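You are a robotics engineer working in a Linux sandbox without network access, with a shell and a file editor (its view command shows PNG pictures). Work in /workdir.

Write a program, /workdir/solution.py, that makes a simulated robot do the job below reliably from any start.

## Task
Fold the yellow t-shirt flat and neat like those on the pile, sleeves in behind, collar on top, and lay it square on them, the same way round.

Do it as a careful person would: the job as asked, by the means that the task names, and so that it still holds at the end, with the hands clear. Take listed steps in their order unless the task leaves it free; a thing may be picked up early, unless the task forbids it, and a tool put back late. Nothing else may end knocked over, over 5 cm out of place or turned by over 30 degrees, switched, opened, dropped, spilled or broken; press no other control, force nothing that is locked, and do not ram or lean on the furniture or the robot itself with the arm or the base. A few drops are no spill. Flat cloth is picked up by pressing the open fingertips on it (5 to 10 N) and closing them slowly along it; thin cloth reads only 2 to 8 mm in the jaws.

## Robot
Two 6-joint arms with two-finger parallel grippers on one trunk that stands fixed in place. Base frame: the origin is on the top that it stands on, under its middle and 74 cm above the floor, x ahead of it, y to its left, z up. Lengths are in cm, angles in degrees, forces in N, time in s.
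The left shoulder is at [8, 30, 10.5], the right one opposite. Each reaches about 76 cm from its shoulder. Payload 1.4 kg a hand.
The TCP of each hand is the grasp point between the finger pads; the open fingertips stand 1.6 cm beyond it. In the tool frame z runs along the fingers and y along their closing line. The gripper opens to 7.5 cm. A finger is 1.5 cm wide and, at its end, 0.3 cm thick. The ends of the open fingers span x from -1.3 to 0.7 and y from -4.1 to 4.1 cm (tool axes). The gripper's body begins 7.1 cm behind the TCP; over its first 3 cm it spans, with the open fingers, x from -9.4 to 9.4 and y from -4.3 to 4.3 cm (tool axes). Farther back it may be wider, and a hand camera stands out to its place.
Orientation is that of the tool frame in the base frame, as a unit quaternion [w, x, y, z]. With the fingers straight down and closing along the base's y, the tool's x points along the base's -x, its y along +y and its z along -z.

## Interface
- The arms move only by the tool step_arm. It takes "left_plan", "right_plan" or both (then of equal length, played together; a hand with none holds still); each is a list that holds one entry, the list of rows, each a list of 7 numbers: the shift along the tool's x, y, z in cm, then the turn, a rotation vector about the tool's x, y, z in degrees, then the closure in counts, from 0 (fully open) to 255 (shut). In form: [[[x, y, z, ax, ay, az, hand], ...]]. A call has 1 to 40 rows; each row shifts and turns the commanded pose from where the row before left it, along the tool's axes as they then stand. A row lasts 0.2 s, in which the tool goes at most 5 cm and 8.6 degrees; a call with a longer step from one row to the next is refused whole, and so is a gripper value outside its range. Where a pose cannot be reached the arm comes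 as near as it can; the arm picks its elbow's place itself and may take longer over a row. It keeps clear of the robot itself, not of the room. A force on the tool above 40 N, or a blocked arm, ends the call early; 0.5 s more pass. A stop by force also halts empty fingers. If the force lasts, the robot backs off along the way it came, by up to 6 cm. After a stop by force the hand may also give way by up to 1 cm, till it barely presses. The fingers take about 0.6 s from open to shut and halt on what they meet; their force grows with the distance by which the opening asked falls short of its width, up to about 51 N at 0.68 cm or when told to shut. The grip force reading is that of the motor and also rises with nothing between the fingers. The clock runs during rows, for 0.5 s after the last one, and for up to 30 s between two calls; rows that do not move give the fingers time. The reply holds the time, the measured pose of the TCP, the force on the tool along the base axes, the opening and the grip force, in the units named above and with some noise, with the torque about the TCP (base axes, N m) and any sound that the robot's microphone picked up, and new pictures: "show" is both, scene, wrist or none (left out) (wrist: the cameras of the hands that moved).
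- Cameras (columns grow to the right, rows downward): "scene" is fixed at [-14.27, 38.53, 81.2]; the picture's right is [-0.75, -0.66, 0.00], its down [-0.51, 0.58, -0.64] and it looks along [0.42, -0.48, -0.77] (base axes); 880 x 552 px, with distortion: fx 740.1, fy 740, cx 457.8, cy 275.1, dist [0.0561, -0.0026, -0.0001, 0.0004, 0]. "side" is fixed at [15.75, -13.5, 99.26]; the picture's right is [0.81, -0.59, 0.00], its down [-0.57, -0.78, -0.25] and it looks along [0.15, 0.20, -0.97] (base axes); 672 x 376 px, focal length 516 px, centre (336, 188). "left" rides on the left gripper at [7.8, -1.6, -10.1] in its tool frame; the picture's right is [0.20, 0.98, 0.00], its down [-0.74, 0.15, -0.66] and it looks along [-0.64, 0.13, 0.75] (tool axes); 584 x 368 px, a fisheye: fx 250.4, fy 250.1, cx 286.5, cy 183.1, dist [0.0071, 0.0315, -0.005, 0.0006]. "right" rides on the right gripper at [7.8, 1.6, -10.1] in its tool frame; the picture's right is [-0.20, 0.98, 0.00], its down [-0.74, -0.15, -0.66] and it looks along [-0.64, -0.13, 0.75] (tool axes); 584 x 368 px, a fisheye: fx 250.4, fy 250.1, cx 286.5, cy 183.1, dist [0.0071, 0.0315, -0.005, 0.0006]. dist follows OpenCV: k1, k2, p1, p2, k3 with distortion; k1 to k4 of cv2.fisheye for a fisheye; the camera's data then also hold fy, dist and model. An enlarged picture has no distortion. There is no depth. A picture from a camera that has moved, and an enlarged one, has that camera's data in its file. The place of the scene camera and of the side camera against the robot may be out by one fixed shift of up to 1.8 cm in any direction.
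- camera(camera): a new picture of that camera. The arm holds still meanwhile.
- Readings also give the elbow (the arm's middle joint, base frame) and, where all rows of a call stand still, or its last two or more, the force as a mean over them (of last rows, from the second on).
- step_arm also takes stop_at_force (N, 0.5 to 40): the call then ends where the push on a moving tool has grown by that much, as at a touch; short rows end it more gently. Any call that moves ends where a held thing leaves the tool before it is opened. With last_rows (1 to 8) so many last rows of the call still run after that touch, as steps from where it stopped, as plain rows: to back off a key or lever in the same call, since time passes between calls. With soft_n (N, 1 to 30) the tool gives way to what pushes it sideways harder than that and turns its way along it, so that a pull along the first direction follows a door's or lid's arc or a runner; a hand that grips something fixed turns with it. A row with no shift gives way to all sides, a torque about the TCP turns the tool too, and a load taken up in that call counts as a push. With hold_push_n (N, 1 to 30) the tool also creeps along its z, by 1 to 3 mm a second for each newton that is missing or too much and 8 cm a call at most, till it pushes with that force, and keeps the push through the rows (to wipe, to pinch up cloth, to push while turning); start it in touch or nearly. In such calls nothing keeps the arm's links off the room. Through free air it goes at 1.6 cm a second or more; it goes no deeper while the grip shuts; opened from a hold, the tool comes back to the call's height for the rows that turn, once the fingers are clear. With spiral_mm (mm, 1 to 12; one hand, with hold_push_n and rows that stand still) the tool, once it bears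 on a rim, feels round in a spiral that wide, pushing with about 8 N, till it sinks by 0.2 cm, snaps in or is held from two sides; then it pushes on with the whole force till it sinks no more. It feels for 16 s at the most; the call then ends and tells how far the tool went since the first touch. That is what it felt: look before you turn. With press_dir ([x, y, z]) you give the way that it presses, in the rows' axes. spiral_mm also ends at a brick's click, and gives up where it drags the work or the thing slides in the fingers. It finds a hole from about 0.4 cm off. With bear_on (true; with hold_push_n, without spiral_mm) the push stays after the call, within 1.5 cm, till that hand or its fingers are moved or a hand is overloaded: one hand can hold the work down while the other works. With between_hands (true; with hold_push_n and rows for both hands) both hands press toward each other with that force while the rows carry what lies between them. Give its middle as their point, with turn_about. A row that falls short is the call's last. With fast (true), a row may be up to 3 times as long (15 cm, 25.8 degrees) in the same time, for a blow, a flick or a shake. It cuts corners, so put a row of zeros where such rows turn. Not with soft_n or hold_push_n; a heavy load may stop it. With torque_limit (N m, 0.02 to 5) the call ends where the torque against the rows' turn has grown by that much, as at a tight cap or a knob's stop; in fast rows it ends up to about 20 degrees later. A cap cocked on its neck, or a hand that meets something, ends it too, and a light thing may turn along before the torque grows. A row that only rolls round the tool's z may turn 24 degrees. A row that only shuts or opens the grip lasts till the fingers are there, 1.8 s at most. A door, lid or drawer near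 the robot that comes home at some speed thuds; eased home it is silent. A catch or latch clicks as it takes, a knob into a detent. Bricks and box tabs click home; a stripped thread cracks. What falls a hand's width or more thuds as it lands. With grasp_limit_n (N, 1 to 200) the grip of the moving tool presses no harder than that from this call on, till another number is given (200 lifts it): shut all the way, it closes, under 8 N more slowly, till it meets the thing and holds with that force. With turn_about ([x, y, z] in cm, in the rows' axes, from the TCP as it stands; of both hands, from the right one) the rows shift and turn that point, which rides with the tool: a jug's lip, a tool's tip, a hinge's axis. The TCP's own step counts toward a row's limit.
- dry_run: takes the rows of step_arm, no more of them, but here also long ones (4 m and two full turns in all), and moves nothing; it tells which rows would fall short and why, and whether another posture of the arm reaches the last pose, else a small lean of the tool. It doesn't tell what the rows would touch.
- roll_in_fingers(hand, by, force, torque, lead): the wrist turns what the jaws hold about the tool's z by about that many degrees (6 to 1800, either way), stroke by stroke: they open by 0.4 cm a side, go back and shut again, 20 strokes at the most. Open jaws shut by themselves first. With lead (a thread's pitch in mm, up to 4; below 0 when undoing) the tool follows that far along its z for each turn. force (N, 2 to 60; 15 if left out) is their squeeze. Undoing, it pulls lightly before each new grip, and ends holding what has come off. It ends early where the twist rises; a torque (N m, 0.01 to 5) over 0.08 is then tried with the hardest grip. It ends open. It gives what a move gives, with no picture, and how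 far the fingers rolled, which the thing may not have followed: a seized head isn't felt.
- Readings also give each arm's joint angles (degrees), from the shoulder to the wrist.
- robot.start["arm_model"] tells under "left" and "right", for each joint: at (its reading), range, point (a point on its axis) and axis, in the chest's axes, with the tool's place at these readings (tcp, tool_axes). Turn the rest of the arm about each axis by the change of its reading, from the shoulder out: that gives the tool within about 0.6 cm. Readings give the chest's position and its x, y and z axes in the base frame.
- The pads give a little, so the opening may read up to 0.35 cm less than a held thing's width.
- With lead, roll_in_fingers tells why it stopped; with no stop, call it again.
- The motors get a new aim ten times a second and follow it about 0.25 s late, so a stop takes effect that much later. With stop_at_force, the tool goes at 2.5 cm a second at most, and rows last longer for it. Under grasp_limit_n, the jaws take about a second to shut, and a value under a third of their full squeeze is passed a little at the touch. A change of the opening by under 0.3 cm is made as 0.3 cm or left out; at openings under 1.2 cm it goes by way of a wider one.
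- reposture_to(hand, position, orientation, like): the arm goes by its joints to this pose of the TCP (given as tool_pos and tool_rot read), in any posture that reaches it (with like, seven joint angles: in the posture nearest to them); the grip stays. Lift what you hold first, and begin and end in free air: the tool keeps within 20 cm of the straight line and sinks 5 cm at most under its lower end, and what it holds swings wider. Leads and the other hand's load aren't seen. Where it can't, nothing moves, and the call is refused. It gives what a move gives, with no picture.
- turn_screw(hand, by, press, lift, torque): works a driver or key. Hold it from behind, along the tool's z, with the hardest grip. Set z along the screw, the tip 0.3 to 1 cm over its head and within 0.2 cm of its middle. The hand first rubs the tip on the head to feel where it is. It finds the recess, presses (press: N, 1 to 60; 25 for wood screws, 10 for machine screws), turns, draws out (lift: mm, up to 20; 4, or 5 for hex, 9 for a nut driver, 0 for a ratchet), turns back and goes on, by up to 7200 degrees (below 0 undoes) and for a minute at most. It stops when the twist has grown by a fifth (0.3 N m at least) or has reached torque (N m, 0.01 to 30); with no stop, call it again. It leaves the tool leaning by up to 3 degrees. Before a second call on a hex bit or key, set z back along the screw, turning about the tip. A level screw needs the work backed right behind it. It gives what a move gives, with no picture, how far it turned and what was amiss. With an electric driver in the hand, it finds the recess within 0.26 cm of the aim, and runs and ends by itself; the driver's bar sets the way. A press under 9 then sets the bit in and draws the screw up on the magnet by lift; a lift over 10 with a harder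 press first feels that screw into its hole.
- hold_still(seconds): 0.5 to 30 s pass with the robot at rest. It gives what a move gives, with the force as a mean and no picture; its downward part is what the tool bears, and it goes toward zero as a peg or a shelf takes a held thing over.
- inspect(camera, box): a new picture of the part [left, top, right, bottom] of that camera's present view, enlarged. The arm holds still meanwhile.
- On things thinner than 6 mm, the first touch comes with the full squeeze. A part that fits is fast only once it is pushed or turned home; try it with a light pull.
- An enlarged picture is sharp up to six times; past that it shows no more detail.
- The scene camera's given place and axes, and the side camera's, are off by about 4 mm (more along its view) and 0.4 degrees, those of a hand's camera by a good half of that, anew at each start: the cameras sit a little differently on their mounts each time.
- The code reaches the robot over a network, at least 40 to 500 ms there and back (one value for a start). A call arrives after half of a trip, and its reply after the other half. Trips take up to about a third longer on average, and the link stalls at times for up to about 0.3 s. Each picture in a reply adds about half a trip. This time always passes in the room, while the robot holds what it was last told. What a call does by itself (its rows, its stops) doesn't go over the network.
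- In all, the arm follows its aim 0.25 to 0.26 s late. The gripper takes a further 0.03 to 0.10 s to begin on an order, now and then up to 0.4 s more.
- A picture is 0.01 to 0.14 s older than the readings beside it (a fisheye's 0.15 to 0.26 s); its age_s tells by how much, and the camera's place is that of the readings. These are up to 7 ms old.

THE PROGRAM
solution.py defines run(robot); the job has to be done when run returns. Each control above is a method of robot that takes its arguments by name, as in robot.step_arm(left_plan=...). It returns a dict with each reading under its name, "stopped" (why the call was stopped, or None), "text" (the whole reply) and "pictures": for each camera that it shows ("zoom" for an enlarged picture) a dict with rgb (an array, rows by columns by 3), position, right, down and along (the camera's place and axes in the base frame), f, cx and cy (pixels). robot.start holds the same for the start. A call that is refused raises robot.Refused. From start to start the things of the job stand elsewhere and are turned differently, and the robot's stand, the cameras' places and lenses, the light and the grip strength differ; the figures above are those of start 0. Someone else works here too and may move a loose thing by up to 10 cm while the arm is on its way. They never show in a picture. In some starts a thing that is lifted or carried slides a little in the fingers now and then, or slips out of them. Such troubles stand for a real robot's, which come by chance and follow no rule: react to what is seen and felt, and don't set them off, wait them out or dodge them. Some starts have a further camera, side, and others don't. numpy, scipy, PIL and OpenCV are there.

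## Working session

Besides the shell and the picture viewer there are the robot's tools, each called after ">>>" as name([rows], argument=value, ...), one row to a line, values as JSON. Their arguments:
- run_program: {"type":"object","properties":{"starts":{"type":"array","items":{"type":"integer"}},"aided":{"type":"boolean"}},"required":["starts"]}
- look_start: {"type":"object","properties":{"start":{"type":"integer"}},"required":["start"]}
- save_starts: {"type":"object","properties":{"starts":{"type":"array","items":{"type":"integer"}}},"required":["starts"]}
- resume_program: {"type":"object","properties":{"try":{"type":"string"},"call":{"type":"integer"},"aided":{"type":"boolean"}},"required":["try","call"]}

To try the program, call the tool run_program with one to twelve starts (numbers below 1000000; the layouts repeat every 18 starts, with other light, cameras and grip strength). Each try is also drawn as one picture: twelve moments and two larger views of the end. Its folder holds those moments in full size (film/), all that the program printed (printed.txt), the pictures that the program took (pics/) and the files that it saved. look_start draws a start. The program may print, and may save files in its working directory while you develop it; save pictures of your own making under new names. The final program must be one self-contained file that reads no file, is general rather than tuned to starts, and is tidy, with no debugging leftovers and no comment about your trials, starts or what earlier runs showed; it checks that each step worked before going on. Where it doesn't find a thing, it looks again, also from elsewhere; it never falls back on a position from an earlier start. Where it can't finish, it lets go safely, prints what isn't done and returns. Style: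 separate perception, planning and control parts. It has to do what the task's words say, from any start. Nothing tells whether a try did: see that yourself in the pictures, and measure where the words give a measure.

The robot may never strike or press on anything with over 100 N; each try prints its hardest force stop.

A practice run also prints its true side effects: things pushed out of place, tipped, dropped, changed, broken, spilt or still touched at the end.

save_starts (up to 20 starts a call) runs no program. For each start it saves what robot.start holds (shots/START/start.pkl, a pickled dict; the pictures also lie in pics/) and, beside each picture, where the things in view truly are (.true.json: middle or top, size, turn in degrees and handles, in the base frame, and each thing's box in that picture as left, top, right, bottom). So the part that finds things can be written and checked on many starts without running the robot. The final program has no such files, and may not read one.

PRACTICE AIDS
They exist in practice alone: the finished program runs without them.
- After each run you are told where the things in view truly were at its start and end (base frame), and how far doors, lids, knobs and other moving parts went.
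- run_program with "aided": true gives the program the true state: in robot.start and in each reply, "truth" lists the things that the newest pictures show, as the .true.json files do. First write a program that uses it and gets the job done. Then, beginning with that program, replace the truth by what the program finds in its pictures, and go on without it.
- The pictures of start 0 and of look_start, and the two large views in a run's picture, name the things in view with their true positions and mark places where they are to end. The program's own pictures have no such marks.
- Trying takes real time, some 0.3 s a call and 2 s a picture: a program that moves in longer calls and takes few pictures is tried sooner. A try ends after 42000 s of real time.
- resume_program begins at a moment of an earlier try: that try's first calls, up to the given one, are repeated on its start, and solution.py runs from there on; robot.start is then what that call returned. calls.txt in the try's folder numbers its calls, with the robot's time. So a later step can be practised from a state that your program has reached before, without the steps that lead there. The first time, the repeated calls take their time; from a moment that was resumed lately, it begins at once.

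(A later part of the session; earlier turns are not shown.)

```bash
cd /workdir && cat src/d_control.py
```

```text
# ======================================================================================
# Control
# ======================================================================================

ROW_SECONDS = 0.2
BOTH_LAYERS = 0.265  # The least opening of a hand that has pinched up front and back of the shirt.


class Interrupted(Exception):
    """A motion ended early or a grip failed; the step has to be planned anew."""


class FellShort(Interrupted):
    """An arm could not follow its rows all the way."""


class Unfinished(Exception):
    """The job cannot be finished."""


class Arms:
    """Turns legs into rows for step_arm and keeps track of what was commanded."""

    def __init__(self, robot):
        self.robot, self.reading = robot, robot.start
        chest = np.array(robot.start["chest position"])
        self.chains = {hand: Chain(hand, robot.start["arm_model"][hand], chest) for hand in HANDS}
        self.sent, self.aim, self.reach = {}, {}, np.inf
        for hand in HANDS:
            self.adopt(hand)

    def rot(self, hand):
        return matrix_of(self.reading[hand + "_tool_rot"])

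    def tip(self, hand):
        return self.reading[hand + "_tool_pos"] + self.rot(hand) @ TIP_IN_TOOL

    def width(self, hand):
        return self.reading[hand + "_width"]

    def holds(self, hand):
        return self.aim[hand].gap == 0 and 0.08 < self.width(hand) < 3.5

    def balls(self):
        return np.concatenate([np.c_[chain.balls(self.tip(hand), self.rot(hand)), chain.radii]
                               for hand, chain in self.chains.items()])

    def adopt(self, hand):
        """Takes the measured pose as the commanded one, as the robot does after a stop."""
        self.sent[hand] = np.array(self.reading[hand + "_tool_pos"]), self.rot(hand)
        self.aim[hand] = aim_at(self.chains[hand], self.tip(hand), self.rot(hand), self.width(hand) if self.width(hand) > 2.5 else 0.0)

    def _between(self, hand, leg, shares):
        return between(self.chains[hand], self.aim[hand].vector(), leg.aims.get(hand, self.aim[hand]).vector(), shares, leg.swing)

    def _row(self, hand, aim, rot):
        pos, before = self.sent[hand]
        spin = Rotation.from_matrix(before.T @ rot).as_rotvec(degrees=True)
        spin *= min(1.0, 25.0 / max(length(spin), 1e-9))
        rot = before @ Rotation.from_rotvec(spin, degrees=True).as_matrix()
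        self.sent[hand] = aim[:3] - rot @ TIP_IN_TOOL, rot
        shift = before.T @ (self.sent[hand][0] - pos)
        return [round(float(v), 4) for v in (*shift, *spin)] + [int(np.clip(round(255 * (1 - aim[6] / FULL_GAP)), 0, 255))]

    def _rows(self, leg, hands):
        probe = np.linspace(0, 1, 17)
        rows_needed = np.full(len(probe) - 1, leg.seconds / ROW_SECONDS / (len(probe) - 1))
        for hand in hands:
            aims = self._between(hand, leg, probe)
            rots = Rotation.from_matrix(orient(self.chains[hand], aims)[0])
            spin = np.degrees((rots[:-1].inv() * rots[1:]).magnitude()) / 20
            travel = length(np.diff(aims[:, :3], axis=0)) / (leg.speed * ROW_SECONDS)
            rows_needed = np.maximum(rows_needed, np.maximum(spin, travel))
        total = np.r_[0, np.cumsum(rows_needed)]
        shares = np.interp(np.linspace(0, total[-1], int(np.ceil(total[-1] - 1e-6)) + 1)[1:], total, probe)
        rows = {}
        for hand in hands:
            chain, aims = self.chains[hand], self._between(hand, leg, shares)
            rots = orient(chain, aims)[0]
            foremost = np.nan_to_num(chain.balls(aims[:, :3], rots)[..., 0] + chain.radii).max(1)
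            if foremost.max() > self.reach + 0.5: log("NOTE held back", foremost.max() - self.reach - 0.5)  # dev
            aims[:, 0] -= np.maximum(foremost - self.reach - 0.5, 0)
            rows[hand] = [self._row(hand, aim, rot) for aim, rot in zip(aims, rots)]
            self.aim[hand] = leg.aims.get(hand, self.aim[hand])
        return rows

    def move(self, *legs):
        hands = [hand for hand in HANDS if any(hand in leg.aims for leg in legs)]
        parts = [self._rows(leg, hands) for leg in legs]
        rows = {hand: [row for part in parts for row in part[hand]] for hand in hands}
        for first in range(0, len(rows[hands[0]]), 40):
            plans = {hand + "_plan": [rows[hand][first:first + 40]] for hand in hands}
            steps = np.array(list(plans.values()))
            fast = bool(length(steps[..., :3]).max() > 4.95 or length(steps[..., 3:6]).max() > 8.5)
            t0, s0 = time.time(), self.reading["time"]  # dev
            try:
                self.reading = self.robot.step_arm(fast=fast, **plans)
            except self.robot.Refused as refusal:
                self.reading = {**self.reading, "stopped": f"refused: {refusal}"}
            log(f"t={self.reading['time']} rows {steps.shape[2]} sim {self.reading['time']-s0:.1f} real {time.time()-t0:.0f}", self.reading["stopped"] or "", *[l for l in self.reading["text"].split("\n") if not l.startswith(("left_", "right_", "chest", "time")) and "joints allow" not in l])  # dev
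            for h in hands: log("   ", h, "aim", self.aim[h].vector(), "err", self.tip(h) - self.aim[h].pos, "w", self.width(h), "F", self.reading[h + "_wrist_force"])  # dev
            log_truth(self.reading)  # dev
            stop = self.reading["stopped"]
            if stop or "out of reach" in self.reading["text"]:
                for hand in hands:
                    self.adopt(hand)
                raise Interrupted(stop) if stop and "near the robot's body" not in stop else FellShort("a pose was out of reach")


class Eyes:
    """Takes pictures. Plan views come from the fixed cameras, the steepest first."""

    def __init__(self, robot, arms):
        self.robot, self.arms = robot, arms
        views = {name: View(picture) for name, picture in robot.start["pictures"].items() if name not in HANDS}
        self.shifts = {name: camera_shift(views[name]) for name in sorted(views, key=lambda name: views[name].axes[2, 2])}
        self.on_hands = {hand: self.view(hand).moved(arms.tip(hand), arms.rot(hand).T, 0.0) for hand in HANDS}

    def view(self, camera):
        reply = self.robot.camera(camera=camera)
        log_truth(reply); log_picture(camera, reply)  # dev
        view = View(reply["pictures"][camera], self.shifts.get(camera, 0.0))
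        if camera in HANDS:
            view.block(self.arms.tip(camera) + (SHUT_FINGERS - TIP_IN_TOOL) @ self.arms.rot(camera).T)
        return view

    def plan(self, z):
        return PlanView([self.view(camera) for camera in self.shifts], self.arms.balls(), z)


class Moves:
    """The motions that the job is made of."""

    def __init__(self, arms, eyes, postures):
        self.arms, self.eyes, self.postures = arms, eyes, postures
        self.released = []

    def _releasing(self, hands, drift=(0.0, 0.0)):
        """Legs that open the hands and raise them, drifting off the cloth and, if they are close together, apart."""
        line = (self.arms.aim["left"].pos - self.arms.aim["right"].pos)[:2]
        apart = 0.6 * unit(line) * (length(line) < 22)

        def shifted(times, up):
            return {hand: aim.to(aim.pos + times * at_height(drift + SIDE[hand] * apart, 0.6) + up * UP, gap=max(aim.gap, 3.5))
                    for hand, aim in self.arms.aim.items() if hand in hands}

        return [Leg(shifted(1, 0), seconds=0.4), Leg(shifted(2, 1)), Leg(self.postures.near(shifted(2, 6)), 30)]

    def travel(self, aims, before=(), after=()):
        """Takes the empty hands through free air to the aims, with other legs before and after; tries again where they fall short."""
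        for _ in range(3):
            starts = dict(self.arms.aim)
            for leg in before:
                starts.update(leg.aims)
            try:
                return self.arms.move(*before, *self.postures.route(starts, aims), *after)
            except FellShort:
                before = self._releasing(aims)
        raise Interrupted("a hand does not get where it should")

    def rest(self, hands=HANDS, before=(), place=(31.0, 42.0, 14.0)):
        """Takes the hands aside, out of the cameras' way."""
        aims = {hand: Aim(np.array(place) * [1, SIDE[hand], 1], SIDE[hand] * -10.0, gap=4.5) for hand in hands}
        if before or any(length(self.arms.aim[hand].vector() - aims[hand].vector()) > 0 for hand in hands):
            self.travel(aims, before)
        for hand in hands:
            if length(self.arms.tip(hand) - aims[hand].pos) > 2.2:
                log("TROUBLE resync", hand)  # dev
                self.arms.adopt(hand)
                self.travel({hand: aims[hand]})

    def look_from(self, aims):
        (hand,) = aims
        self.travel(aims, after=[Leg(aims, seconds=0.4)])
        return self.eyes.view(hand)

    def _check_grip(self, hands):
        if not all(self.arms.holds(hand) for hand in hands):
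            raise Interrupted("a hand holds no cloth")

    def _track(self, frame, outline, part, shift):
        """The shirt's frame as it lies now, judged by a part of its rim that should have moved by about this shift."""
        plan = self.eyes.plan(outline.z)
        if on_grid(grown(plan.seen, -1.5), outline.rim[part] + shift).sum() * RIM_STEP < 25:
            log("NOTE blind")  # dev
            return Frame(frame.origin + shift, frame.angle)
        now = find_shirt(plan, self.postures.site.table)
        found = now and follow(frame, outline, part, now, shift)
        keep(plan, now, text="track " + (f"{found.origin - frame.origin} {found.angle - frame.angle:.1f} for {shift}" if found else "lost"))  # dev
        if not found:
            raise Interrupted("the shirt has been moved")
        return found

    def _approach(self, aims, clear):
        """Brings the open hands just above the aims."""
        high = {hand: aim.raised(clear) for hand, aim in aims.items()}
        self.travel(self.postures.splayed(high)[1] if len(high) == 2 else high,
                    after=[Leg({hand: aim.raised(2.5) for hand, aim in aims.items()}, 25)])

    def _pinch(self, aims, clear=7.0):
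        """Presses the open fingertips on the cloth, closes them along it and lifts it a little."""
        self._approach(aims, clear)
        down = {hand: self.postures.pressing(hand, aim) for hand, aim in aims.items()}
        shut = {hand: aim.to(gap=0.0) for hand, aim in down.items()}
        try:
            self.arms.move(Leg(down, seconds=0.8), Leg(down), Leg(shut), Leg(shut),
                           Leg({hand: aim.raised(3.0, gap=0.0) for hand, aim in aims.items()}, seconds=0.4))
        except Interrupted as stop:
            for hand in aims:
                if hand in str(stop) and "force" in str(stop):
                    self.postures.ease[hand] = min(self.postures.ease[hand] + 0.4, 0.8)
            raise
        self._check_grip(aims)

    def _let_go(self, hands, drift=(0.0, 0.0)):
        self.released = [self.arms.aim[hand].pos[:2] for hand in hands]
        self.rest(hands, self._releasing(hands, drift))

    def drag_out(self, aims):
        """Lets the shirt hang from one hand and lays it down at full length."""
        self._pinch(aims, 12.0)
        (hand,) = aims
        side, chain, site = SIDE[hand], self.arms.chains[hand], self.postures.site

        def at(y, z):
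            place = np.array([site.centre[0] - 3, y, z])
            return {hand: Aim(place, chain.bearing(place))}

        start, end = np.clip([-side * 19, side * 23], site.lane[0] + 2, site.lane[1] - 2)
        self.arms.move(Leg(at(0.5 * aims[hand].pos[1], 35)), Leg(at(start, 57)), Leg(at(start, 50)), Leg(at(start, 57)),
                       Leg(at(end - side * 8, 18), 35), Leg(at(end, 3), 35))
        self._check_grip(aims)
        self._let_go(aims)

    def _stretch(self, aims, taut):
        """Takes the shirt in both hands, lifts it and, unless it lay taut between them, moves them apart until it pulls.

        Returns a function that gives the aims of the hands, so far apart, at any x and z."""
        self._pinch(aims)
        if taut and min(map(self.arms.width, HANDS)) < BOTH_LAYERS:
            raise Interrupted("a hand holds only one layer")
        line = aims["left"].pos - aims["right"].pos
        yaws = {hand: aim.yaw + wrapped(90 - angle_of(line)) for hand, aim in aims.items()}
        lifted = {hand: aim.to(aim.pos + 12 * UP - SIDE[hand] * unit(line), gap=0.0) for hand, aim in aims.items()}
        span, spare = length(line) - 2, -3.0 if taut else 3.0
        legs = [Leg(self.postures.near(lifted)), Leg(self.postures.abreast(span, spare, yaws, 33, 41))]
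        while True:
            span += 5
            self.arms.move(*legs, Leg(self.postures.abreast(span, spare, yaws, 33, 41)))
            self._check_grip(HANDS)
            reached, legs = self.arms.tip("left")[1] - self.arms.tip("right")[1], []
            if span - reached > 3 or span > 54:
                return partial(self.postures.abreast, reached - 0.3 * (span - reached), spare, yaws)
            if taut:
                return partial(self.postures.abreast, span, spare, yaws)

    def spread(self, aims, taut=False):
        """Shakes the shirt out between both hands and draws it over the table's edge toward the robot."""
        hands_at, site = self._stretch(aims, taut), self.postures.site
        out = min(site.front + 7.5, site.reach - 2.5)
        path = 2 * [(33, 33, 45), (33, 42, 45)] + [(out, 38, 35), (out, 31, 25), (out - 22, 15, 30), (19, 4, 25), (15, 1.5, 15)]
        self.arms.move(*(Leg(hands_at(x, z), speed) for x, z, speed in path))
        self._check_grip(HANDS)
        self._let_go(HANDS, (-0.8, 0.0))

    def flip(self, flip, outline, frame):
        """Takes an edge of the shirt in both hands and lays it over."""
        self._pinch(flip.aims)
        *arc, opened, beyond = flip.course(self.postures, self._track(frame, outline, flip.still, flip.drag()))[1]
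        self.arms.move(*(Leg(stop, 13) for stop in arc))
        self._check_grip(HANDS)
        self.rest(before=[Leg(opened, 10, 0.4), Leg(beyond, 10), Leg(self.postures.near({hand: aim.raised(7.0) for hand, aim in beyond.items()}), 30)])

    def shove(self, starts, ends):
        """Slides the shirt along by pressing the open fingertips of one or both hands on it."""
        self._approach({hand: aim.raised(3.5) for hand, aim in starts.items()}, 7.0)
        turn = max(abs(end.yaw - starts[hand].yaw) for hand, end in ends.items())
        self.arms.move(Leg(starts, seconds=1.0))
        goals = {hand: self.arms.tip(hand) + end.pos - starts[hand].pos for hand, end in ends.items()}
        self.arms.move(Leg(ends, 12, max(turn / 50, 0.6)))
        ends = {hand: end.to(end.pos + at_height(np.clip(goals[hand] - self.arms.tip(hand), -3, 3), 0.0)) for hand, end in ends.items()}
        self.arms.move(Leg(ends, 6, 0.4), *(Leg({hand: end.to(goals[hand] + up * UP) for hand, end in ends.items()}, 20) for up in (1.0, 7.0)))

    def _feel_for_table(self, hand, aim):
< truncated lines 286-324 >
...leased = released
                if held:
                    centre = self.postures.site.centre
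                    aims = {hand: Aim(at_height(centre + [-2, SIDE[hand] * 14], 4.0), SIDE[hand] * -20.0) for hand in held}
                    high = {hand: aim.to(at_height(aim.pos, max(self.arms.tip(hand)[2], 25.0))) for hand, aim in aims.items()}
                    self.arms.move(*self.postures.route(self.arms.aim, high), Leg(aims, 30))
                    self._let_go(held)
                return
            except Interrupted:
                continue


class Job:
    """The steps of the job. Each looks first, acts only if the shirt lies as it should, and returns the next step."""

    MOST_STEPS = 70
    MOST_WEAR = 15  # Spreading shifts the shirt's front and back against each other, until it hangs from one hand again.

    def __init__(self, robot):
        self.arms = Arms(robot)
        self.eyes = Eyes(robot, self.arms)
        self.edges = find_table(self.eyes.plan(0.0))
        self.postures = Postures(self.arms.chains, Site(self.edges))
        self.moves = Moves(self.arms, self.eyes, self.postures)
        self.rng = np.random.default_rng(0)
        self.pile = self.lookout = self.correction = self.direction = self.packet = self.turnover = None
        self.trim = np.zeros(2)
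        self.steps_left = self.MOST_STEPS
        self.repeats = self.misses = self.stalls = self.wear = self.restarts = 0

    def work(self):
        step = self.survey
        step = first_step(self) or step  # dev
        while step:
            if self.steps_left == 0:
                raise Unfinished("the shirt did not come to lie neatly on the pile")
            self.steps_left -= 1
            log("STEP", step.__name__, self.arms.reading["time"]); check_cap(self, step)  # dev
            try:
                following, self.misses = step(), 0
            except Interrupted:
                log("TROUBLE", sys.exc_info()[1])  # dev
                self.moves.put_down()
                following, self.misses = step, self.misses + 1
            step, self.repeats = following, self.repeats + 1 if following == step else 0

    def _note_pile(self, frame):
        self.pile = Slab(frame.origin, frame.angle)
        self.postures.site = Site(self.edges, self.pile)
        self.arms.reach = self.postures.site.reach

    def _sight_pile(self, guess):
        """Looks for the pile with the hands' cameras, first at a rough placing of it, till one has it in full view."""
        sweep = [Frame(self.arms.chains[hand].foot + 17 * heading(SIDE[hand] * bearing), SIDE[hand] * bearing)
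                 for bearing in (55, 15, 100, -30) for hand in HANDS]
        tries = 0
        while guess or sweep:
            guess = guess or sweep.pop(0)
            self.lookout = self.postures.lookout(self.eyes.on_hands, Slab(guess.origin, guess.angle))
            view = self.moves.look_from(self.lookout)
            plan = PlanView([view], [], PILE_RIM_HEIGHT)
            found = find_pile(plan)
            if found: keep_pile(plan, found)  # dev
            if found and found.fit.mean() > 0.4 and on_grid(plan.seen, found.place(FOLDED.points)).mean() > 0.95 - 0.1 * tries:
                return view, found
            guess, tries = (found, tries + 1) if tries < 3 else (None, 0)
        raise Unfinished("the pile was not found")

    def _locate_pile(self, guess):
        """Notes where the pile lies for the fingers, and how the view of it from the lookout has to be corrected."""
        view, found = self._sight_pile(guess)
        self._note_pile(found)
        for _ in range(2):
            guess = self.pile
            plan = PlanView([self.moves.look_from(self.postures.close_look(guess, PILE_RIM_HEIGHT))], [], PILE_RIM_HEIGHT)
            self._note_pile(relocate(guess, pile_outline(plan)) or guess)
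            keep_pile(plan, self.pile)  # dev
            if length(self.pile.middle() - guess.middle()) < 2:
                break
        self.correction = camera_error(view, self.pile)
        log("NOTE correction", self.correction)  # dev
        self.moves.rest()

    def _find_shirt(self, z):
        """The shirt's outline. Where the fixed cameras show too little of it, the hands' cameras look too."""
        site, plan = self.postures.site, self.eyes.plan(z)
        outline = find_shirt(plan, site.table)
        places = [self.pile.middle(), site.centre, site.centre + [-5, 35], site.centre - [5, 35]]
        while places and (outline is None or outline.sure.mean() < 0.6):
            if outline:
                places.sort(key=lambda place: length(outline.rim[~outline.sure] - place).mean())
            plan.add(self.moves.look_from(self.postures.lookout(self.eyes.on_hands, self.pile.moved(places.pop(0), 90.0))), [])
            self.moves.rest()
            outline = find_shirt(plan, site.table)
        if outline is None or outline.sure.sum() < 20:
            raise Unfinished("the yellow shirt was not found on the table")
        self.plan = plan  # dev
        return outline

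    def _sight_packet(self, guess):
        """The packet, located in the same way as the pile, if it lies near this guess; else None."""
        for _ in range(2):
            plan = PlanView([self.moves.look_from(self.postures.close_look(guess, PACKET_RIM_HEIGHT))], [], PACKET_RIM_HEIGHT)
            found = relocate(guess, find_shirt(plan, guess.outside(GRID) < 10))
            keep(plan, find_shirt(plan, guess.outside(GRID) < 10), slab=found, text="close", also=guess, box=around(np.clip(guess.middle(), (-1, -66), (46, 66)))); local_truth()  # dev
            if found is None or length(found.middle() - guess.middle()) < 3:
                break
            guess = found
        return found

    def _passes(self, flaw):
        """Whether to go on with work of this flaw. The demand eases with each new beginning, and ends when no other is possible."""
        log("NOTE flaw", round(float(flaw), 2))  # dev
        return flaw <= (1 + 0.15 * self.restarts if self.steps_left > 14 else 3)

    def _begin_anew(self):
        self.restarts, self.wear = self.restarts + 1, np.inf
        self.moves.rest()
        return self.open_up

    def _drag_out(self, aims):
        self.moves.drag_out(aims)
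        self.stalls = self.wear = 0

    def _shove(self, stages, staying=None):
        """Slides the shirt on the table by the hands' aims before and after, if there are any. Tells whether that was done."""
        if not stages or self.repeats > 5:
            return False
        self.moves.shove(*({hand: self.postures.pressing(hand, aim) for hand, aim in aims.items()} for aims in stages))
        self.direction += np.mean([end.yaw - stages[0][hand].yaw for hand, end in stages[1].items()])
        if staying not in stages[0]:
            self.moves.rest(list(stages[0]))
        return True

    def survey(self):
        """Finds the table's edges and the pile."""
        self.moves.rest()
        self.edges = find_table(self.eyes.plan(0.0))
        self._locate_pile(find_pile(self.eyes.plan(PILE_RIM_HEIGHT))
                          or find_pile(PlanView([self.eyes.view(hand) for hand in HANDS], [], PILE_RIM_HEIGHT)))
        log("site", self.postures.site.front, self.postures.site.lane, self.pile)  # dev
        return self.open_up

    def open_up(self):
        """One move toward a shirt that lies open. The last one lays it face down, with its near side folded onto its back."""
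        outline = self._find_shirt(0.4)
        site, match, depth = self.postures.site, recognise(outline), min(3.0 + self.misses, 5.0)
        note = f" {match and round(match.score)} A{area_of(outline.mask):.0f} P{area_of(outline.printed):.0f} w{self.wear} t{self.arms.reading['time']:.0f}"  # dev
        line = open_fold_line(outline, match, site) if match and self.misses < 3 and self.wear < self.MOST_WEAR + 4 else None
        aims = line is not None and self.postures.share(line_grasps(line, depth))
        if aims:
            keep(self.plan, outline, match, line_grasps(line, depth), "fold" + note)  # dev
            across = (aims["left"].pos - aims["right"].pos)[:2]
            flap_ahead = (line[0] - match.place(OPEN.middle)) @ turned(across, -90) > 0
            self.moves.spread(aims, taut=True)
            self.direction, self.stalls, self.wear = 90.0 * np.sign(across @ heading(match.angle)), 0, self.wear + 2
            return self.fold_far_side if flap_ahead and print_area(outline, match) > 2.5 else self.open_up
        self.stalls, choices = self.stalls + 1 if match else 0, []
        if self.wear >= self.MOST_WEAR:
            self.moves.released = []
        if match:
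            pick = sleeve_grasps if self.wear >= self.MOST_WEAR else side_grasps if self.stalls % 3 else shoulder_grasps
            choices = pick(outline, match, site, depth)
        tag = pick.__name__[:-7] if choices else "corner"  # dev
        choices += corner_grasps(outline, site, self.moves.released, depth, self.rng)
        possible = list(itertools.islice(filter(None, map(self.postures.share, choices)), max(self.misses, 1)))
        aims = possible[-1] if possible else plan_fetch(self.postures, outline, self.pile)
        if not aims:
            raise Unfinished("the yellow shirt lies out of reach")
        keep(self.plan, outline, match, [Grasp(a.pos[:2], a.yaw + 90, a.gap) for a in aims.values()], tag + note)  # dev
        if len(aims) == 2:
            self.moves.spread(aims)
            self.wear += 3 if match else 1
        else:
            self._drag_out(aims)
        return self.open_up

    def fold_far_side(self):
        """Folds the far side and sleeve onto the shirt's back, which leaves a strip."""
        outline = self._find_shirt(0.4)
        match = recognise(outline)
        keep(self.plan, outline, match, text="first")  # dev
        if not match or abs(wrapped(match.angle - self.direction)) > 30 or print_area(outline, match) > 2.5:
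            return self.open_up
        if not self._passes(near_side_flaw(outline, match)):
            return self.open_up
        goal = place_for_side_flip(match, self.postures.site)
        log("NOTE tip", match.place(np.array(SLEEVE_TIP) * [1, far_side(match)]), match.angle, goal)  # dev
        if goal:
            return self.fold_far_side if self._shove(plan_slide(self.postures, match, goal, 6.0)) else self.open_up
        flip = self.misses < 3 and self._passes(far_side_flaw(match)) and plan_side_flip(self.postures, outline, match)
        if not flip:
            return self.open_up
        self.moves.flip(flip, outline, match)
        return self.fold_hem

    def fold_hem(self):
        """Folds the strip's hem onto its shoulders, which leaves a packet."""
        outline = self._find_shirt(1.0)
        strip = fit_slab(outline, self.direction)
        keep(self.plan, outline, slab=strip, text="strip")  # dev
        if self.misses > 3 or not self._passes(strip.flaw(SHIRT_LENGTH)):
            return self._begin_anew()
        flip = plan_hem_flip(self.postures, outline, strip)
        if flip:
            self.moves.flip(flip, outline, strip)
            return self.check_packet
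        goal = place_for_hem_flip(self.postures, outline, strip)
        return self.fold_hem if self._shove(goal and plan_slide(self.postures, strip, goal, 4.0)) else self._begin_anew()

    def check_packet(self):
        """Checks the packet's shape, and looks at the pile again, since it may have been moved."""
        self.moves.rest()
        outline = self._find_shirt(PACKET_RIM_HEIGHT)
        self.packet = fit_slab(outline, self.direction)
        keep(self.plan, outline, slab=self.packet, text="packet")  # dev
        if self.pile.outside(self.packet.middle()) < 0:
            return self.check_pile
        if not self._passes(self.packet.flaw(PACKET_LENGTH)) or print_area(outline, self.packet) > 20:
            return self._begin_anew()
        self._locate_pile(self.pile)
        self.turnover = plan_turnover(self.postures, self.pile)
        if self.turnover is None:
            raise Unfinished("the shirt is folded, but there is no room beside the pile to turn it onto it")
        log("NOTE turnover", (self.turnover.roll, self.turnover.slant, self.turnover.skew, self.turnover.offset))  # dev
        return self.carry

    def carry(self):
        """Slides the packet beside the pile, turns it face up and lays it on the pile."""
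        packet = self.packet if self.repeats == 0 else self.misses < 3 and self._sight_packet(self.packet)
        if not packet:
            return self.check_packet
        berth, self.packet, self.direction = self.turnover.berth(packet), packet, packet.angle
        log("NOTE berth", berth.local(packet.middle()) - [packet.length / 2, 0], wrapped(packet.angle - berth.angle))  # dev
        if self.repeats and berth.distance(packet) < 1.4 + 0.3 * self.repeats:
            self.moves.turn_over(self.turnover, packet, self.trim)
            return self.smooth
        self.packet = next_berth(self.postures.site, packet, berth)
        return self.carry if self._shove(plan_shove(self.postures, packet, self.packet), self.turnover.hand) else self._begin_anew()

    def smooth(self):
        """Strokes the side of the shirt flat by which it was held."""
        stroke_test(self)  # dev
        if self.misses < 2:
            self.moves.stroke(plan_strokes(self.postures, self.pile, 5.4))
        return self.check_pile

    def check_pile(self):
        """Checks that the shirt lies neat and square on the pile, and takes it off again if not. Returns None when the job is done."""
        view = self.moves.look_from(self.lookout).corrected(self.correction)
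        plan = PlanView([view], [], PILE_HEIGHT + PACKET_RIM_HEIGHT)
        outline = find_shirt(plan, self.pile.outside(GRID) < 16, folded=True)
        if outline is None:
            return self._begin_anew()
        self._note_pile(moved_pile(PlanView([view], [], PILE_RIM_HEIGHT), self.pile) or self.pile)
        laid = fit_slab(outline, self.pile.angle)
        keep_laid(plan, outline, laid, self.pile); log("NOTE edges", self.pile.edge_errors(outline.rim), "flaw", round(laid_flaw(outline, laid, self.pile), 2)); peek(self.moves, *self.lookout, "laid")  # dev
        if laid_flaw(outline, laid, self.pile) <= 1:
            return None
        aims = self.steps_left > 14 and plan_fetch(self.postures, outline, self.pile)
        if not aims:
            raise Unfinished("the shirt lies on the pile, but not neat and square")
        if self.repeats == 0:
            self.trim -= 0.5 * np.clip(self.pile.local(laid.middle()) - FOLDED.middle, -3, 3)
        check_cap(self, self.open_up, 0)  # dev
        self._drag_out(aims)
        return self.open_up


def run(robot):
    cv2.setNumThreads(1)
    log_truth(robot.start)  # dev
    job = Job(robot)
    try:
        job.work()
    except Unfinished as reason:
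        print(f"Not done: {reason}.")
        job.moves.put_down()
```

```bash
cd /workdir && sed -n 280,330p src/d_control.py
```

```text
        goals = {hand: self.arms.tip(hand) + end.pos - starts[hand].pos for hand, end in ends.items()}
        self.arms.move(Leg(ends, 12, max(turn / 50, 0.6)))
        ends = {hand: end.to(end.pos + at_height(np.clip(goals[hand] - self.arms.tip(hand), -3, 3), 0.0)) for hand, end in ends.items()}
        self.arms.move(Leg(ends, 6, 0.4), *(Leg({hand: end.to(goals[hand] + up * UP) for hand, end in ends.items()}, 20) for up in (1.0, 7.0)))

    def _feel_for_table(self, hand, aim):
        """Lowers the hand by little steps, and returns how far above this aim it meets the table."""
        for up in np.arange(1.4, -2.0, -0.6):
            self.arms.move(Leg({hand: aim.raised(up)}, 2.5))
            if self.arms.tip(hand)[2] - self.arms.aim[hand].pos[2] > 1.3:
                break
        return self.arms.tip(hand)[2] - aim.pos[2]

    def turn_over(self, turnover, packet, trim):
        """Takes the packet by all the layers of its outer side and turns it over onto the pile."""
        hand, (outside, inside, shut) = turnover.hand, turnover.scoop(packet)
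        self.travel({hand: outside.raised(8.0)}, after=[Leg({hand: outside.raised(3.0)}, 12)])
        log("NOTE packet", [*packet.origin, packet.angle, packet.length, packet.width, turnover.way]); peek(self, hand, "before")  # dev
        up = self._feel_for_table(hand, outside) + 0.2
        log("NOTE z0", up)  # dev
        self.arms.move(Leg({hand: outside.raised(up)}, 4), Leg({hand: inside.raised(up)}, 6), Leg({hand: inside.raised(up)}),
                       Leg({hand: shut}, seconds=0.8), Leg({hand: shut}))
        self._check_grip([hand])
        peek(self, hand, "shut")  # dev
        stand, lay = ([Leg({hand: aim}, 11, 0.6 if aim.gap else 0.2) for aim in aims] for aims in turnover.arc(packet, trim, max(up - 0.2, 0))[1:])
        self.arms.move(*stand)
        self._check_grip([hand])
        peek(self, hand, "stands")  # dev
        self.arms.move(*lay[:-3]); peek(self, hand, "down"); lay = lay[-3:]  # dev
        self.arms.move(*lay)
        self.released = []

    def stroke(self, stops):
        self.travel(stops[0], after=[Leg(stop, 14) for stop in stops[1:]])

    def put_down(self):
        """After a mishap: lays whatever hangs in the hands in the middle of the table, and clears them."""
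        released = self.released
        for _ in range(3):
            try:
                held = [hand for hand in HANDS if self.arms.holds(hand) and self.arms.tip(hand)[2] > 7]
                idle = [hand for hand in HANDS if hand not in held]
                if idle:
                    self._let_go(idle)
                    self.released = released
                if held:
                    centre = self.postures.site.centre
                    aims = {hand: Aim(at_height(centre + [-2, SIDE[hand] * 14], 4.0), SIDE[hand] * -20.0) for hand in held}
                    high = {hand: aim.to(at_height(aim.pos, max(self.arms.tip(hand)[2], 25.0))) for hand, aim in aims.items()}
                    self.arms.move(*self.postures.route(self.arms.aim, high), Leg(aims, 30))
                    self._let_go(held)
```

```bash
cd /workdir && sed -n 1,420p src/c_plan.py
```

```text
# ======================================================================================
# Planning
# ======================================================================================

REAR_LIMIT = -19.0
PACKET_LENGTH = 22.0  # The shirt is folded to this length; it grows a little as it is turned over.
SCOOP_DEPTH = 5.6
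MOST_TURN = 90.0


@dataclass(frozen=True)
class Aim:
    """A hand's goal: fingertip place, turn about the vertical, lean of the fingers toward x and y, and opening."""
    pos: np.ndarray
    yaw: float = 0.0
    lean: tuple = (0.0, 0.0)
    gap: float = 0.0

    @staticmethod
    def of(vector):
        return Aim(vector[:3], vector[3], tuple(vector[4:6]), vector[6])

    def vector(self):
        return np.r_[self.pos, self.yaw, self.lean, self.gap]

    def to(self, pos=None, **changes):
        return replace(self, pos=np.array(self.pos if pos is None else pos, float), **changes)

    def raised(self, by, **changes):
        return self.to(self.pos + by * UP, **changes)

    def carried(self, pivot, place, turn):
        """The shut hand, moved along with a point of the table plane to a new place and turned about it."""
        return Aim(place + at_height(turned(self.pos[:2] - pivot, turn), 0.0), self.yaw + turn, tuple(turned(self.lean, turn)))


@dataclass(frozen=True)
class Leg:
    """A stretch of motion to these aims; with swing it goes round the arms' feet instead of straight."""
    aims: dict
    speed: float = 45.0
    seconds: float = 0.2
    swing: bool = False


@dataclass(frozen=True)
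class Grasp:
    """A pinch on the cloth: its middle, the direction of the closing line, and the opening to begin with."""
    point: np.ndarray
    closing: float
    gap: float


def leaning(lean):
    lean = np.radians(lean)
    axis = np.stack([lean[..., 1], -lean[..., 0], 0 * lean[..., 0]], -1)
    return Rotation.from_rotvec(axis.reshape(-1, 3)).as_matrix().reshape(axis.shape + (3,))


def orientation(yaws, leans):
    return leaning(leans) @ Rotation.from_rotvec(yaws[:, None] * UP, degrees=True).as_matrix() @ FINGERS_DOWN


def orient(chain, aims, tilts=np.arange(0.0, 150.0, 1.5)):
    """Tool orientations for aim vectors, tilted outward as far as the arm's reach demands; the tilt is inf if none will do."""
    rots = leaning(unit(aims[:, :2] - chain.foot)[:, None] * tilts[:, None]) @ orientation(aims[:, 3], aims[:, 4:6])[:, None]
    slack = chain.slack(aims[:, None, :3], rots)
    best, rows = np.argmax(np.minimum(slack, 4.0), axis=1), np.arange(len(aims))
    return rots[rows, best], np.where(slack[rows, best] > 1, tilts[best], np.inf)


def aim_at(chain, pos, rot, gap):
    """The aim with this fingertip place and tool orientation."""
    lean = unit(rot[:2, 2]) * np.degrees(np.arccos(np.clip(-rot[2, 2], -1, 1)))
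    yaw = angle_of((leaning(lean).T @ rot @ FINGERS_DOWN)[:2, 0])
    return Aim(pos, chain.bearing(pos) + wrapped(yaw - chain.bearing(pos)), tuple(lean), gap)


def between(chain, start, end, shares, swing):
    """Aim vectors at these shares of the way, which runs straight or, with swing, round the arm's foot."""
    aims = start + shares[:, None] * (end - start)
    if swing:
        ends = np.array([start[:2], end[:2]])
        radius = np.interp(shares, (0, 1), length(ends - chain.foot))
        aims[:, :2] = chain.foot + radius[:, None] * heading(np.interp(shares, (0, 1), chain.bearing(ends)))
    return aims


def nearer_hand(place):
    return "left" if place[1] > 0 else "right"


def off_the_foot(chain, place, radius):
    """The place, moved forward if need be to lie this far from the arm's foot."""
    least = chain.foot[0] + np.sqrt(max(radius ** 2 - (place[1] - chain.foot[1]) ** 2, 0))
    return np.array([least, *place[1:]]) if length(place[:2] - chain.foot) < radius else place


class Site:
    """The table top, the part of it where the fingers can work, and the lane between its side edge and the pile.

    reach is how far ahead the arms may go: out over the front edge, unless the top is so deep that it may end at a wall."""

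    def __init__(self, edges, pile=None):
        self.pile, (self.front, right, left) = pile, edges
        x, y = GRID[..., 0], GRID[..., 1]
        self.table = (x < self.front) & (y > right) & (y < left)
        self.taken = pile.outside(GRID) < 3.0 if pile else np.zeros_like(self.table)
        stand = (length(GRID[..., None, :] - POSTS[:, :2]) < POSTS[:, 3] + 6.5).any(-1)
        self.free = grown(self.table & ~stand & ~self.taken, -0.75)
        others = y[self.taken & (x > PLATE_X[1])]
        self.lane = np.max(np.r_[others[others < 0] + 3, right, -32]), np.min(np.r_[others[others > 0] - 3, left, 32])
        self.reach = self.front + 12 if self.front < 52.4 else self.front - 3
        self.centre = np.array([min(self.front, 48.0) - 16, self.middle(46)])

    def middle(self, span):
        """The y nearest to straight ahead at which something this wide fits into the lane."""
        low, high = self.lane[0] + span / 2, self.lane[1] - span / 2
        return np.clip(0, low, high) if low < high else (low + high) / 2

    def open_side(self):
        """The sign of y, in the pile's frame, on its side toward the middle of the table."""
        return 1 if self.pile.local(self.centre)[1] > 0 else -1

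    def has_room(self, packet):
        """Whether a packet can lie so, clear of pile and stand and with at most its corners beyond the table's edge."""
        rim = packet.place(packet.rim())
        on_plate = (rim[:, 0] < PLATE_X[1] - 0.8) & (abs(rim[:, 1]) > PLATE_Y[0]) & (abs(rim[:, 1]) < PLATE_Y[1])
        return (self.pile.outside(rim).min() > 0.5 and rim[:, 0].max() < self.front + 4.5 and not on_plate.any()
                and (length(rim[:, None] - POSTS[:, :2]) > POSTS[:, 3] - 1.8).all() and packet.outside(POSTS).min() > 0)


class Postures:
    """Picks turns and leans of the hands that the arms can take without meeting the stand or each other."""

    def __init__(self, chains, site):
        self.chains, self.site = chains, site
        self.ease = dict.fromkeys(HANDS, 0.0)

    def _judge(self, hand, aims, tilts):
        """The cost of each aim vector (inf where it cannot be taken) and the arm's balls there."""
        chain = self.chains[hand]
        rots, tilt = orient(chain, aims, tilts)
        balls = chain.balls(aims[:, :3], rots)
        inside = (balls[..., 0] - chain.radii > REAR_LIMIT) & (balls[..., 0] + chain.radii < self.site.reach)
        ground = 0.5 + (PILE_HEIGHT + 0.5) * on_grid(self.site.taken, np.nan_to_num(balls))
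        inside[:, FINGER_BALLS:] &= (balls[..., 2] - chain.radii > ground)[:, FINGER_BALLS:]
        room, roll = chain.clearance(balls), abs(aims[:, 3] - chain.bearing(aims))
        cost = 0.3 * tilt + 6 * np.maximum(4 - room, 0) + 0.5 * np.maximum(roll - 95, 0)
        return np.where((room > 1.5) & (roll < 150) & inside.all(-1), cost, np.inf), balls

    def _gap(self, left, right):
        radii = self.chains["left"].radii
        return (length(left[..., :, None, :] - right[..., None, :, :]) - radii - radii[:, None]).min((-2, -1))

    def strains(self, hand, aims, exact=False):
        """The cost of each of these aims; with exact, no tilt for the sake of reach is allowed."""
        return self._judge(hand, np.array([aim.vector() for aim in aims]), np.arange(0.0, 1 if exact else 61, 3))[0]

    def strain(self, hand, aims, exact=False):
        return self.strains(hand, aims, exact).max()

    def facing(self, hand, place, yaw):
        """This yaw, give or take full turns, as the wrist takes it at that place."""
        bearing = self.chains[hand].bearing(place)
        return bearing + wrapped(yaw - bearing)

    def pressing(self, hand, aim):
        """The aim, so far under the surface that the soft arm presses on it with a few newtons."""
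        return aim.raised(self.ease[hand] - min(0.35 + (length(aim.pos[:2] - self.chains[hand].foot) / 35) ** 2, 2.0))

    def splayed(self, aims, twists=(0,)):
        """The cost and the aims of two hands, leant toward each other and twisted just so far that their bodies keep clear."""
        line, options = unit(aims["left"].pos - aims["right"].pos)[:2], {}
        lean, twist = grid_of(np.arange(-12, 43, 3), twists).T
        for hand, aim in aims.items():
            rows = np.tile(aim.vector(), (len(lean), 1))
            rows[:, 3:6] += np.c_[twist, -SIDE[hand] * lean[:, None] * line]
            options[hand] = self._shortlist(hand, rows, 0.15 * abs(lean) + 0.003 * lean ** 2 + 0.5 * abs(twist), np.arange(0.0, 50, 3))
        cost, best = self._cheapest(options, 2.5)
        return cost, best or aims

    def _ways(self, hand, start, end):
        """The best few ways by one stop between two aim vectors: their costs, stops, and the arm's balls along them."""
        chain, shares, stops, detours = self.chains[hand], np.arange(1, 7) / 6, [], []
        for travelled, rolled, wider in itertools.product((0.5, 0.15, 0.85), (0.5, 0.0, 1.0), (0, 5, -5, 10, -10)):
            stop = between(chain, start, end, np.array([travelled]), True)[0]
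            stop[:2] += wider * unit(stop[:2] - chain.foot)
            stop[2] = max(stop[2], min(max(start[2], end[2]), 13.0))
            stop[3:6] = start[3:6] + rolled * (end - start)[3:6]
            stops.append(stop)
            detours.append(abs(wider) + 10 * abs(travelled - 0.5) + 10 * abs(rolled - 0.5))
        aims = np.array([[between(chain, start, stop, shares, True), between(chain, stop, end, shares, True)] for stop in stops])
        strain, balls = self._judge(hand, aims.reshape(-1, len(start)), np.arange(0.0, 120, 6))
        cost = np.minimum(strain, 150).reshape(len(stops), -1).sum(1) / 3 + detours
        order = np.argsort(cost)[:14]
        return cost[order], np.array(stops)[order], balls.reshape(len(stops), -1, *balls.shape[1:])[order]

    def route(self, starts, ends):
        """Two legs through free air from the aims of both hands to the new aims of one or both."""
        costs, stops, balls = zip(*(self._ways(hand, starts[hand].vector(), ends.get(hand, starts[hand]).vector()) for hand in HANDS))
        crowding = np.nan_to_num(np.maximum(2.5 - self._gap(balls[0][:, None], balls[1]), 0)).sum(-1)
        picks = np.unravel_index(np.argmin(costs[0][:, None] + costs[1] + 20 * crowding), crowding.shape)
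        middle = {hand: Aim.of(rows[i]) for hand, rows, i in zip(HANDS, stops, picks) if hand in ends}
        return [Leg(middle, 60, swing=True), Leg(ends, 60, swing=True)]

    def _shortlist(self, hand, aims, cost, tilts):
        strain, balls = self._judge(hand, aims, tilts)
        cost = cost + strain
        order = np.argsort(cost)[:min(150, np.isfinite(cost).sum())]
        return aims[order], cost[order], balls[order]

    def _cheapest(self, options, room=2.2):
        """The total cost and the aims of the best options that keep clear of each other; (inf, None) if there are none."""
        if any(len(cost) == 0 for _, cost, _ in options.values()):
            return np.inf, None
        picks = dict.fromkeys(options, 0)
        if len(options) == 2:
            (_, left_cost, left), (_, right_cost, right) = (options[hand] for hand in HANDS)
            best = np.inf
            for i in range(len(left)):
                if left_cost[i] + right_cost[0] >= best:
                    break
                clear = np.flatnonzero(self._gap(left[i], right) > room)
                if len(clear) and left_cost[i] + right_cost[clear[0]] < best:
                    best, picks = left_cost[i] + right_cost[clear[0]], {"left": i, "right": clear[0]}
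            if best == np.inf:
                return np.inf, None
        return (sum(options[hand][1][i] for hand, i in picks.items()),
                {hand: Aim.of(options[hand][0][i]) for hand, i in picks.items()})

    def for_pinch(self, grasps, turn=0.0, twist_cost=1.0):
        """Aims with both fingertips level on the table, leaving the wrists room to turn the cloth afterwards."""
        options = {}
        for hand, grasp in grasps.items():
            twist, lean = grid_of(np.arange(-180, 180, 10), np.arange(-45, 61, 7.5)).T
            yaw = self.facing(hand, grasp.point, grasp.closing - 90 + twist)
            aims = np.tile(Aim(at_height(grasp.point, 0.0), gap=grasp.gap).vector(), (len(yaw), 1))
            aims[:, 3], aims[:, 4:6] = yaw, heading(yaw) * lean[:, None]
            tips = [grasp.point + side * (grasp.gap / 2 + 0.3) * heading(yaw + 90) for side in (1, -1)]
            cost = twist_cost * abs(wrapped(twist, 180)) + 0.3 * abs(lean) + 0.015 * lean ** 2 + sum(60 * ~on_grid(self.site.table, tip) for tip in tips)
            cost = np.where(on_grid(self.site.taken, tips).any(0), np.inf, cost)
            cost = cost + 0.1 * abs(yaw + turn + 20 * SIDE[hand])
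            options[hand] = self._shortlist(hand, aims, cost, np.zeros(1))
        return self._cheapest(options, 5.0)

    def share(self, grasps):
        """Gives one or two grasps to the hands that take them best. Returns their aims, or None."""
        results = []
        for hands in (HANDS, HANDS[::-1]):
            given = dict(zip(hands, grasps))
            turn = wrapped(90 - angle_of(given["left"].point - given["right"].point)) if len(given) == 2 else 0.0
            cost, aims = self.for_pinch(given, turn) if abs(turn) < 115 else (np.inf, None)
            results.append((cost + 0.5 * abs(turn) - 0.3 * sum(SIDE[h] * g.point[1] for h, g in given.items()), aims))
        return min(results, key=lambda result: result[0])[1]

    def near(self, wishes):
        """The free aims nearest to these; a place too near the stand is moved forward."""
        for forward in range(0, 12, 2):
            options = {}
            for hand, wish in wishes.items():
                change = grid_of(np.arange(-135, 136, 15), *2 * [np.arange(-30, 31, 15)])
                aims = np.tile(wish.vector(), (len(change), 1))
                aims[:, :3] = off_the_foot(self.chains[hand], wish.pos, 11.0 if wish.pos[2] < 5 else 14.0) + [forward, 0, 0]
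                aims[:, 3:6] += change
                cost = abs(change[:, 0]) + 1.2 * length(change[:, 1:])
                options[hand] = self._shortlist(hand, aims, cost, np.arange(0.0, 150.0, 6.0))
            aims = self._cheapest(options)[1]
            if aims:
                return aims
        return wishes

    def abreast(self, span, spare, yaws, x, z):
        """Both hands at this x and z, so far apart across the table, and with so much to spare in the lane."""
        middle = self.site.middle(span + spare)
        return self.near({hand: Aim(np.array([x, middle + SIDE[hand] * span / 2, z]), yaws[hand]) for hand in HANDS})

    def lookout(self, cameras, slab):
        """The aim from which the nearer hand's camera (a view in the tool's frame) best shows this slab from above."""
        hand = nearer_hand(slab.middle())
        camera = cameras[hand]
        poses = grid_of(self.chains[hand].bearing(slab.middle()) + np.arange(-105, 106, 15), *2 * [np.arange(-45, 46, 15)])
        rots = orientation(poses[:, 0], poses[:, 1:])
        offsets = grid_of(*2 * [np.arange(-12, 13, 4)])
        tips = at_height(slab.middle() + offsets[:, None], 39.0) - rots @ camera.pos
        rim = at_height(slab.place(FOLDED.middle + 1.4 * (FOLDED.points[::4] - FOLDED.middle)), PILE_HEIGHT + 1)
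        shown = sampled(camera.clear, camera.project((rim - tips[..., None, :]) @ rots).reshape(len(offsets), -1, 2))
        cost = 150 * (1 - shown.reshape(tips.shape[:2] + (-1,)).mean(-1)) + length(offsets)[:, None]
        offset, pose = np.unravel_index(np.argsort(cost, axis=None)[:8000], cost.shape)
        aims = np.c_[tips[offset, pose], poses[pose], np.zeros(len(pose))]
        return self._cheapest({hand: self._shortlist(hand, aims, cost[offset, pose], np.zeros(1))})[1] or self.near({hand: Aim.of(aims[0])})

    def close_look(self, slab, rim_height):
        """An aim low over a folded shirt, where errors of the arm's readings shift its camera and its fingertips alike."""
        hand, side = nearer_hand(self.site.pile.middle()), self.site.open_side()
        place = slab.middle() + 4.0 * heading(self.site.pile.angle + 90 * side)
        yaw = self.facing(hand, place, self.site.pile.angle - 90 * side)
        return self.near({hand: Aim(at_height(place, rim_height + 6.4), yaw, tuple(-10 * heading(yaw)))})


def edge_grasp(point, inward, depth):
    """A pinch across the rim, with the inner finger this far on the cloth."""
    gap = min(depth + 2.0, FULL_GAP)
    return Grasp(point + (depth - gap / 2) * inward, angle_of(inward), gap)


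def usable_corners(outline, site):
    index, angle, inward = outline.corners()
    index = index[on_grid(site.free, outline.rim[index] + 1.5 * inward[index])]
    return outline.rim[index], inward[index], angle[index]


def corner_grasps(outline, site, released, depth, rng):
    """Choices of one or two pinches on an unrecognised shirt, best first, given where the hands last let go of it.

    What hung lowest lies farthest from there, and is a true corner of the shirt."""
    points, inward, angle = usable_corners(outline, site)
    merit = rng.normal(0, 0.5, len(points)) - 0.04 * angle
    picks = []
    if len(points) and len(released) == 2:
        height = abs((points - released[0]) @ turned(unit(released[0] - released[1]), 90))
        apex = np.argmax(height + merit)
        ends = [np.argmax(merit - length(points - place)) for place in released]
        ends.sort(key=lambda i: rng.normal(0, 2) - length(points[i] - points[apex]))
        picks = [[apex, end] for end in ends if height[apex] > 9 and length(points[apex] - points[end]) > 22]
        merit += height
    elif len(points) and len(released) == 1:
        far = np.argmax(length(points - released[0]) + merit)
        near = np.argmax(length(points - points[far]) + merit)
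        picks = [[far, near]] if length(points[far] - points[near]) > 38 else []
        merit += length(points - released[0])
    else:
        merit += 0.3 * np.minimum(points[:, 0], 24)
        depth += 1.0
    choices = [[edge_grasp(points[i], inward[i], depth) for i in pick] for pick in picks + list(np.argsort(-merit)[:, None])]
    cells = GRID[grown(outline.mask, -1.5) & site.free]
    if len(cells):
        choices.append([Grasp(cells[np.argmin(length(cells - site.centre))], 90.0, FULL_GAP)])
    return choices


def fold_line(side):
    """The shoulder end and the hem end of a side fold, in the pattern."""
    return np.array([[3.0, side * 10.1], [SHIRT_LENGTH, side * 11.1]])


def open_fold_line(outline, match, site):
    """Both ends of a side fold's line on the table, if the shirt lies open around them; else None."""
    best, line = 0.0, None
    for side in (1, -1):
        landmarks = np.array([NECK, HEM]) * [1, side]
        shifts = [local_shift(outline, match, length(OPEN.points - mark) < 8, 1.6) for mark in landmarks]
        ends = match.place(fold_line(side) + shifts)
        gaps, nearest = cKDTree(outline.rim).query(ends)
        ends = outline.rim[nearest]
        fits = [match.fit[length(OPEN.points - mark) < 8].mean() for mark in landmarks]
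        merit = min(fits) + match.fit[side * OPEN.points[:, 1] > FOLDED_WIDTH / 2].mean()
        if min(fits) > 0.45 and gaps.max() < 1.0 and merit > 1.2 and ends[:, 0].mean() > best and on_grid(site.free, ends).all():
            best, line = ends[:, 0].mean(), ends
    return line


def line_grasps(ends, depth):
    """Pinches that gather the cloth into a ridge along the line between two rim points."""
    along = unit(ends[1] - ends[0])
    return [Grasp(end + inset * along, angle_of(along) + 90, 4.2) for end, inset in zip(ends, (2.2, -0.6 * depth))]


def side_grasps(outline, match, site, depth):
    """Choices of pinches at the top and the bottom of one side of a recognised shirt, best first."""
    places, inward = match.place(OPEN.points), -turned(OPEN.normals, match.angle)
    seam = OPEN.points[:, 0] < SHIRT_LENGTH - 0.1
    lying = (ndimage.uniform_filter1d(match.fit, 3, mode="wrap") > 0.55) & seam & (abs(OPEN.points[:, 1]) > NECK[1])
    points, inward, local = places[lying], inward[lying], OPEN.points[lying]
    doubt = np.zeros(len(points))
    tips, tip_inward, _ = usable_corners(outline, site)
    if len(tips):
        gap, nearest = OPEN.tree.query(match.local(tips))
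        points, inward = np.r_[points, tips], np.r_[inward, tip_inward]
        local, doubt = np.r_[local, OPEN.points[nearest]], np.r_[doubt, np.where(gap < 5, gap, np.inf)]
    doubt += np.where(on_grid(site.free, points + inward), 0.4 * np.maximum(24 - points[:, 0], 0), np.inf)
    choices = []
    for side in (1, -1) if len(points) else ():
        wanted = np.array([fold_line(side)[0], [SHIRT_LENGTH - 1.5, side * HEM[1]]])
        cost = length((local - wanted[:, None]) * [[[1.4, 0.7]], [[1.0, 1.0]]]) + doubt
        top, bottom = cost.argmin(1)
        if cost[0, top] < 23 and cost[1, bottom] < 14:
            choices.append((cost[0, top] + cost[1, bottom], [edge_grasp(points[i], inward[i], depth) for i in (top, bottom)]))
    return [grasps for _, grasps in sorted(choices, key=lambda choice: choice[0])]


def shoulder_grasps(outline, match, site, depth):
    """Pinches on the rim nearest to where the far shoulder and hem corner belong, whether or not they lie flat."""
    free = np.flatnonzero(on_grid(site.free, outline.rim - outline.normals) & outline.sure)
    wanted = match.place(np.array([(6.0, 16.0), HEM]) * [1, far_side(match)])
    picks = free[length(outline.rim[free] - wanted[:, None]).argmin(1)] if len(free) else []
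    return [[edge_grasp(outline.rim[i], -outline.normals[i], depth) for i in picks]] if len(picks) else []


def sleeve_grasps(outline, match, site, depth):
    """Choices of one pinch, the nearest to a sleeve's tip first. Hanging from there brings front and back into line again."""
    points, inward, _ = usable_corners(outline, site)
    return [[edge_grasp(points[i], inward[i], depth)] for i in np.argsort(length(abs(match.local(points)) - SLEEVE_TIP))]


def far_side(frame):
    """The sign of y, in a shirt's frame, on the side away from the robot."""
    return 1 if wrapped(frame.angle) < 0 else -1


def plan_fetch(postures, outline, pile):
    """A pinch on a shirt that lies on or beside the pile, or None."""
    depth, beside = depth_of(outline.mask), pile.outside(GRID)
    cost = np.where((depth > 1) & (abs(beside) > 2) & postures.site.table, 0.1 * length(GRID - postures.site.centre) - np.minimum(depth, 5), np.inf)
    while cost.min() < np.inf:
        cell = np.unravel_index(np.argmin(cost), cost.shape)
        point = at_height(GRID[cell], (PILE_HEIGHT + 0.5) * (beside[cell] < 0))
        options = [(hand, Aim(point, postures.facing(hand, point, pile.angle + quarter), gap=6.0)) for hand in HANDS for quarter in (0, 90, 180, 270)
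                   if (pile.outside(point[:2] + np.outer([3, -3], heading(pile.angle + quarter + 90))) * np.sign(beside[cell])).min() > 1]
```

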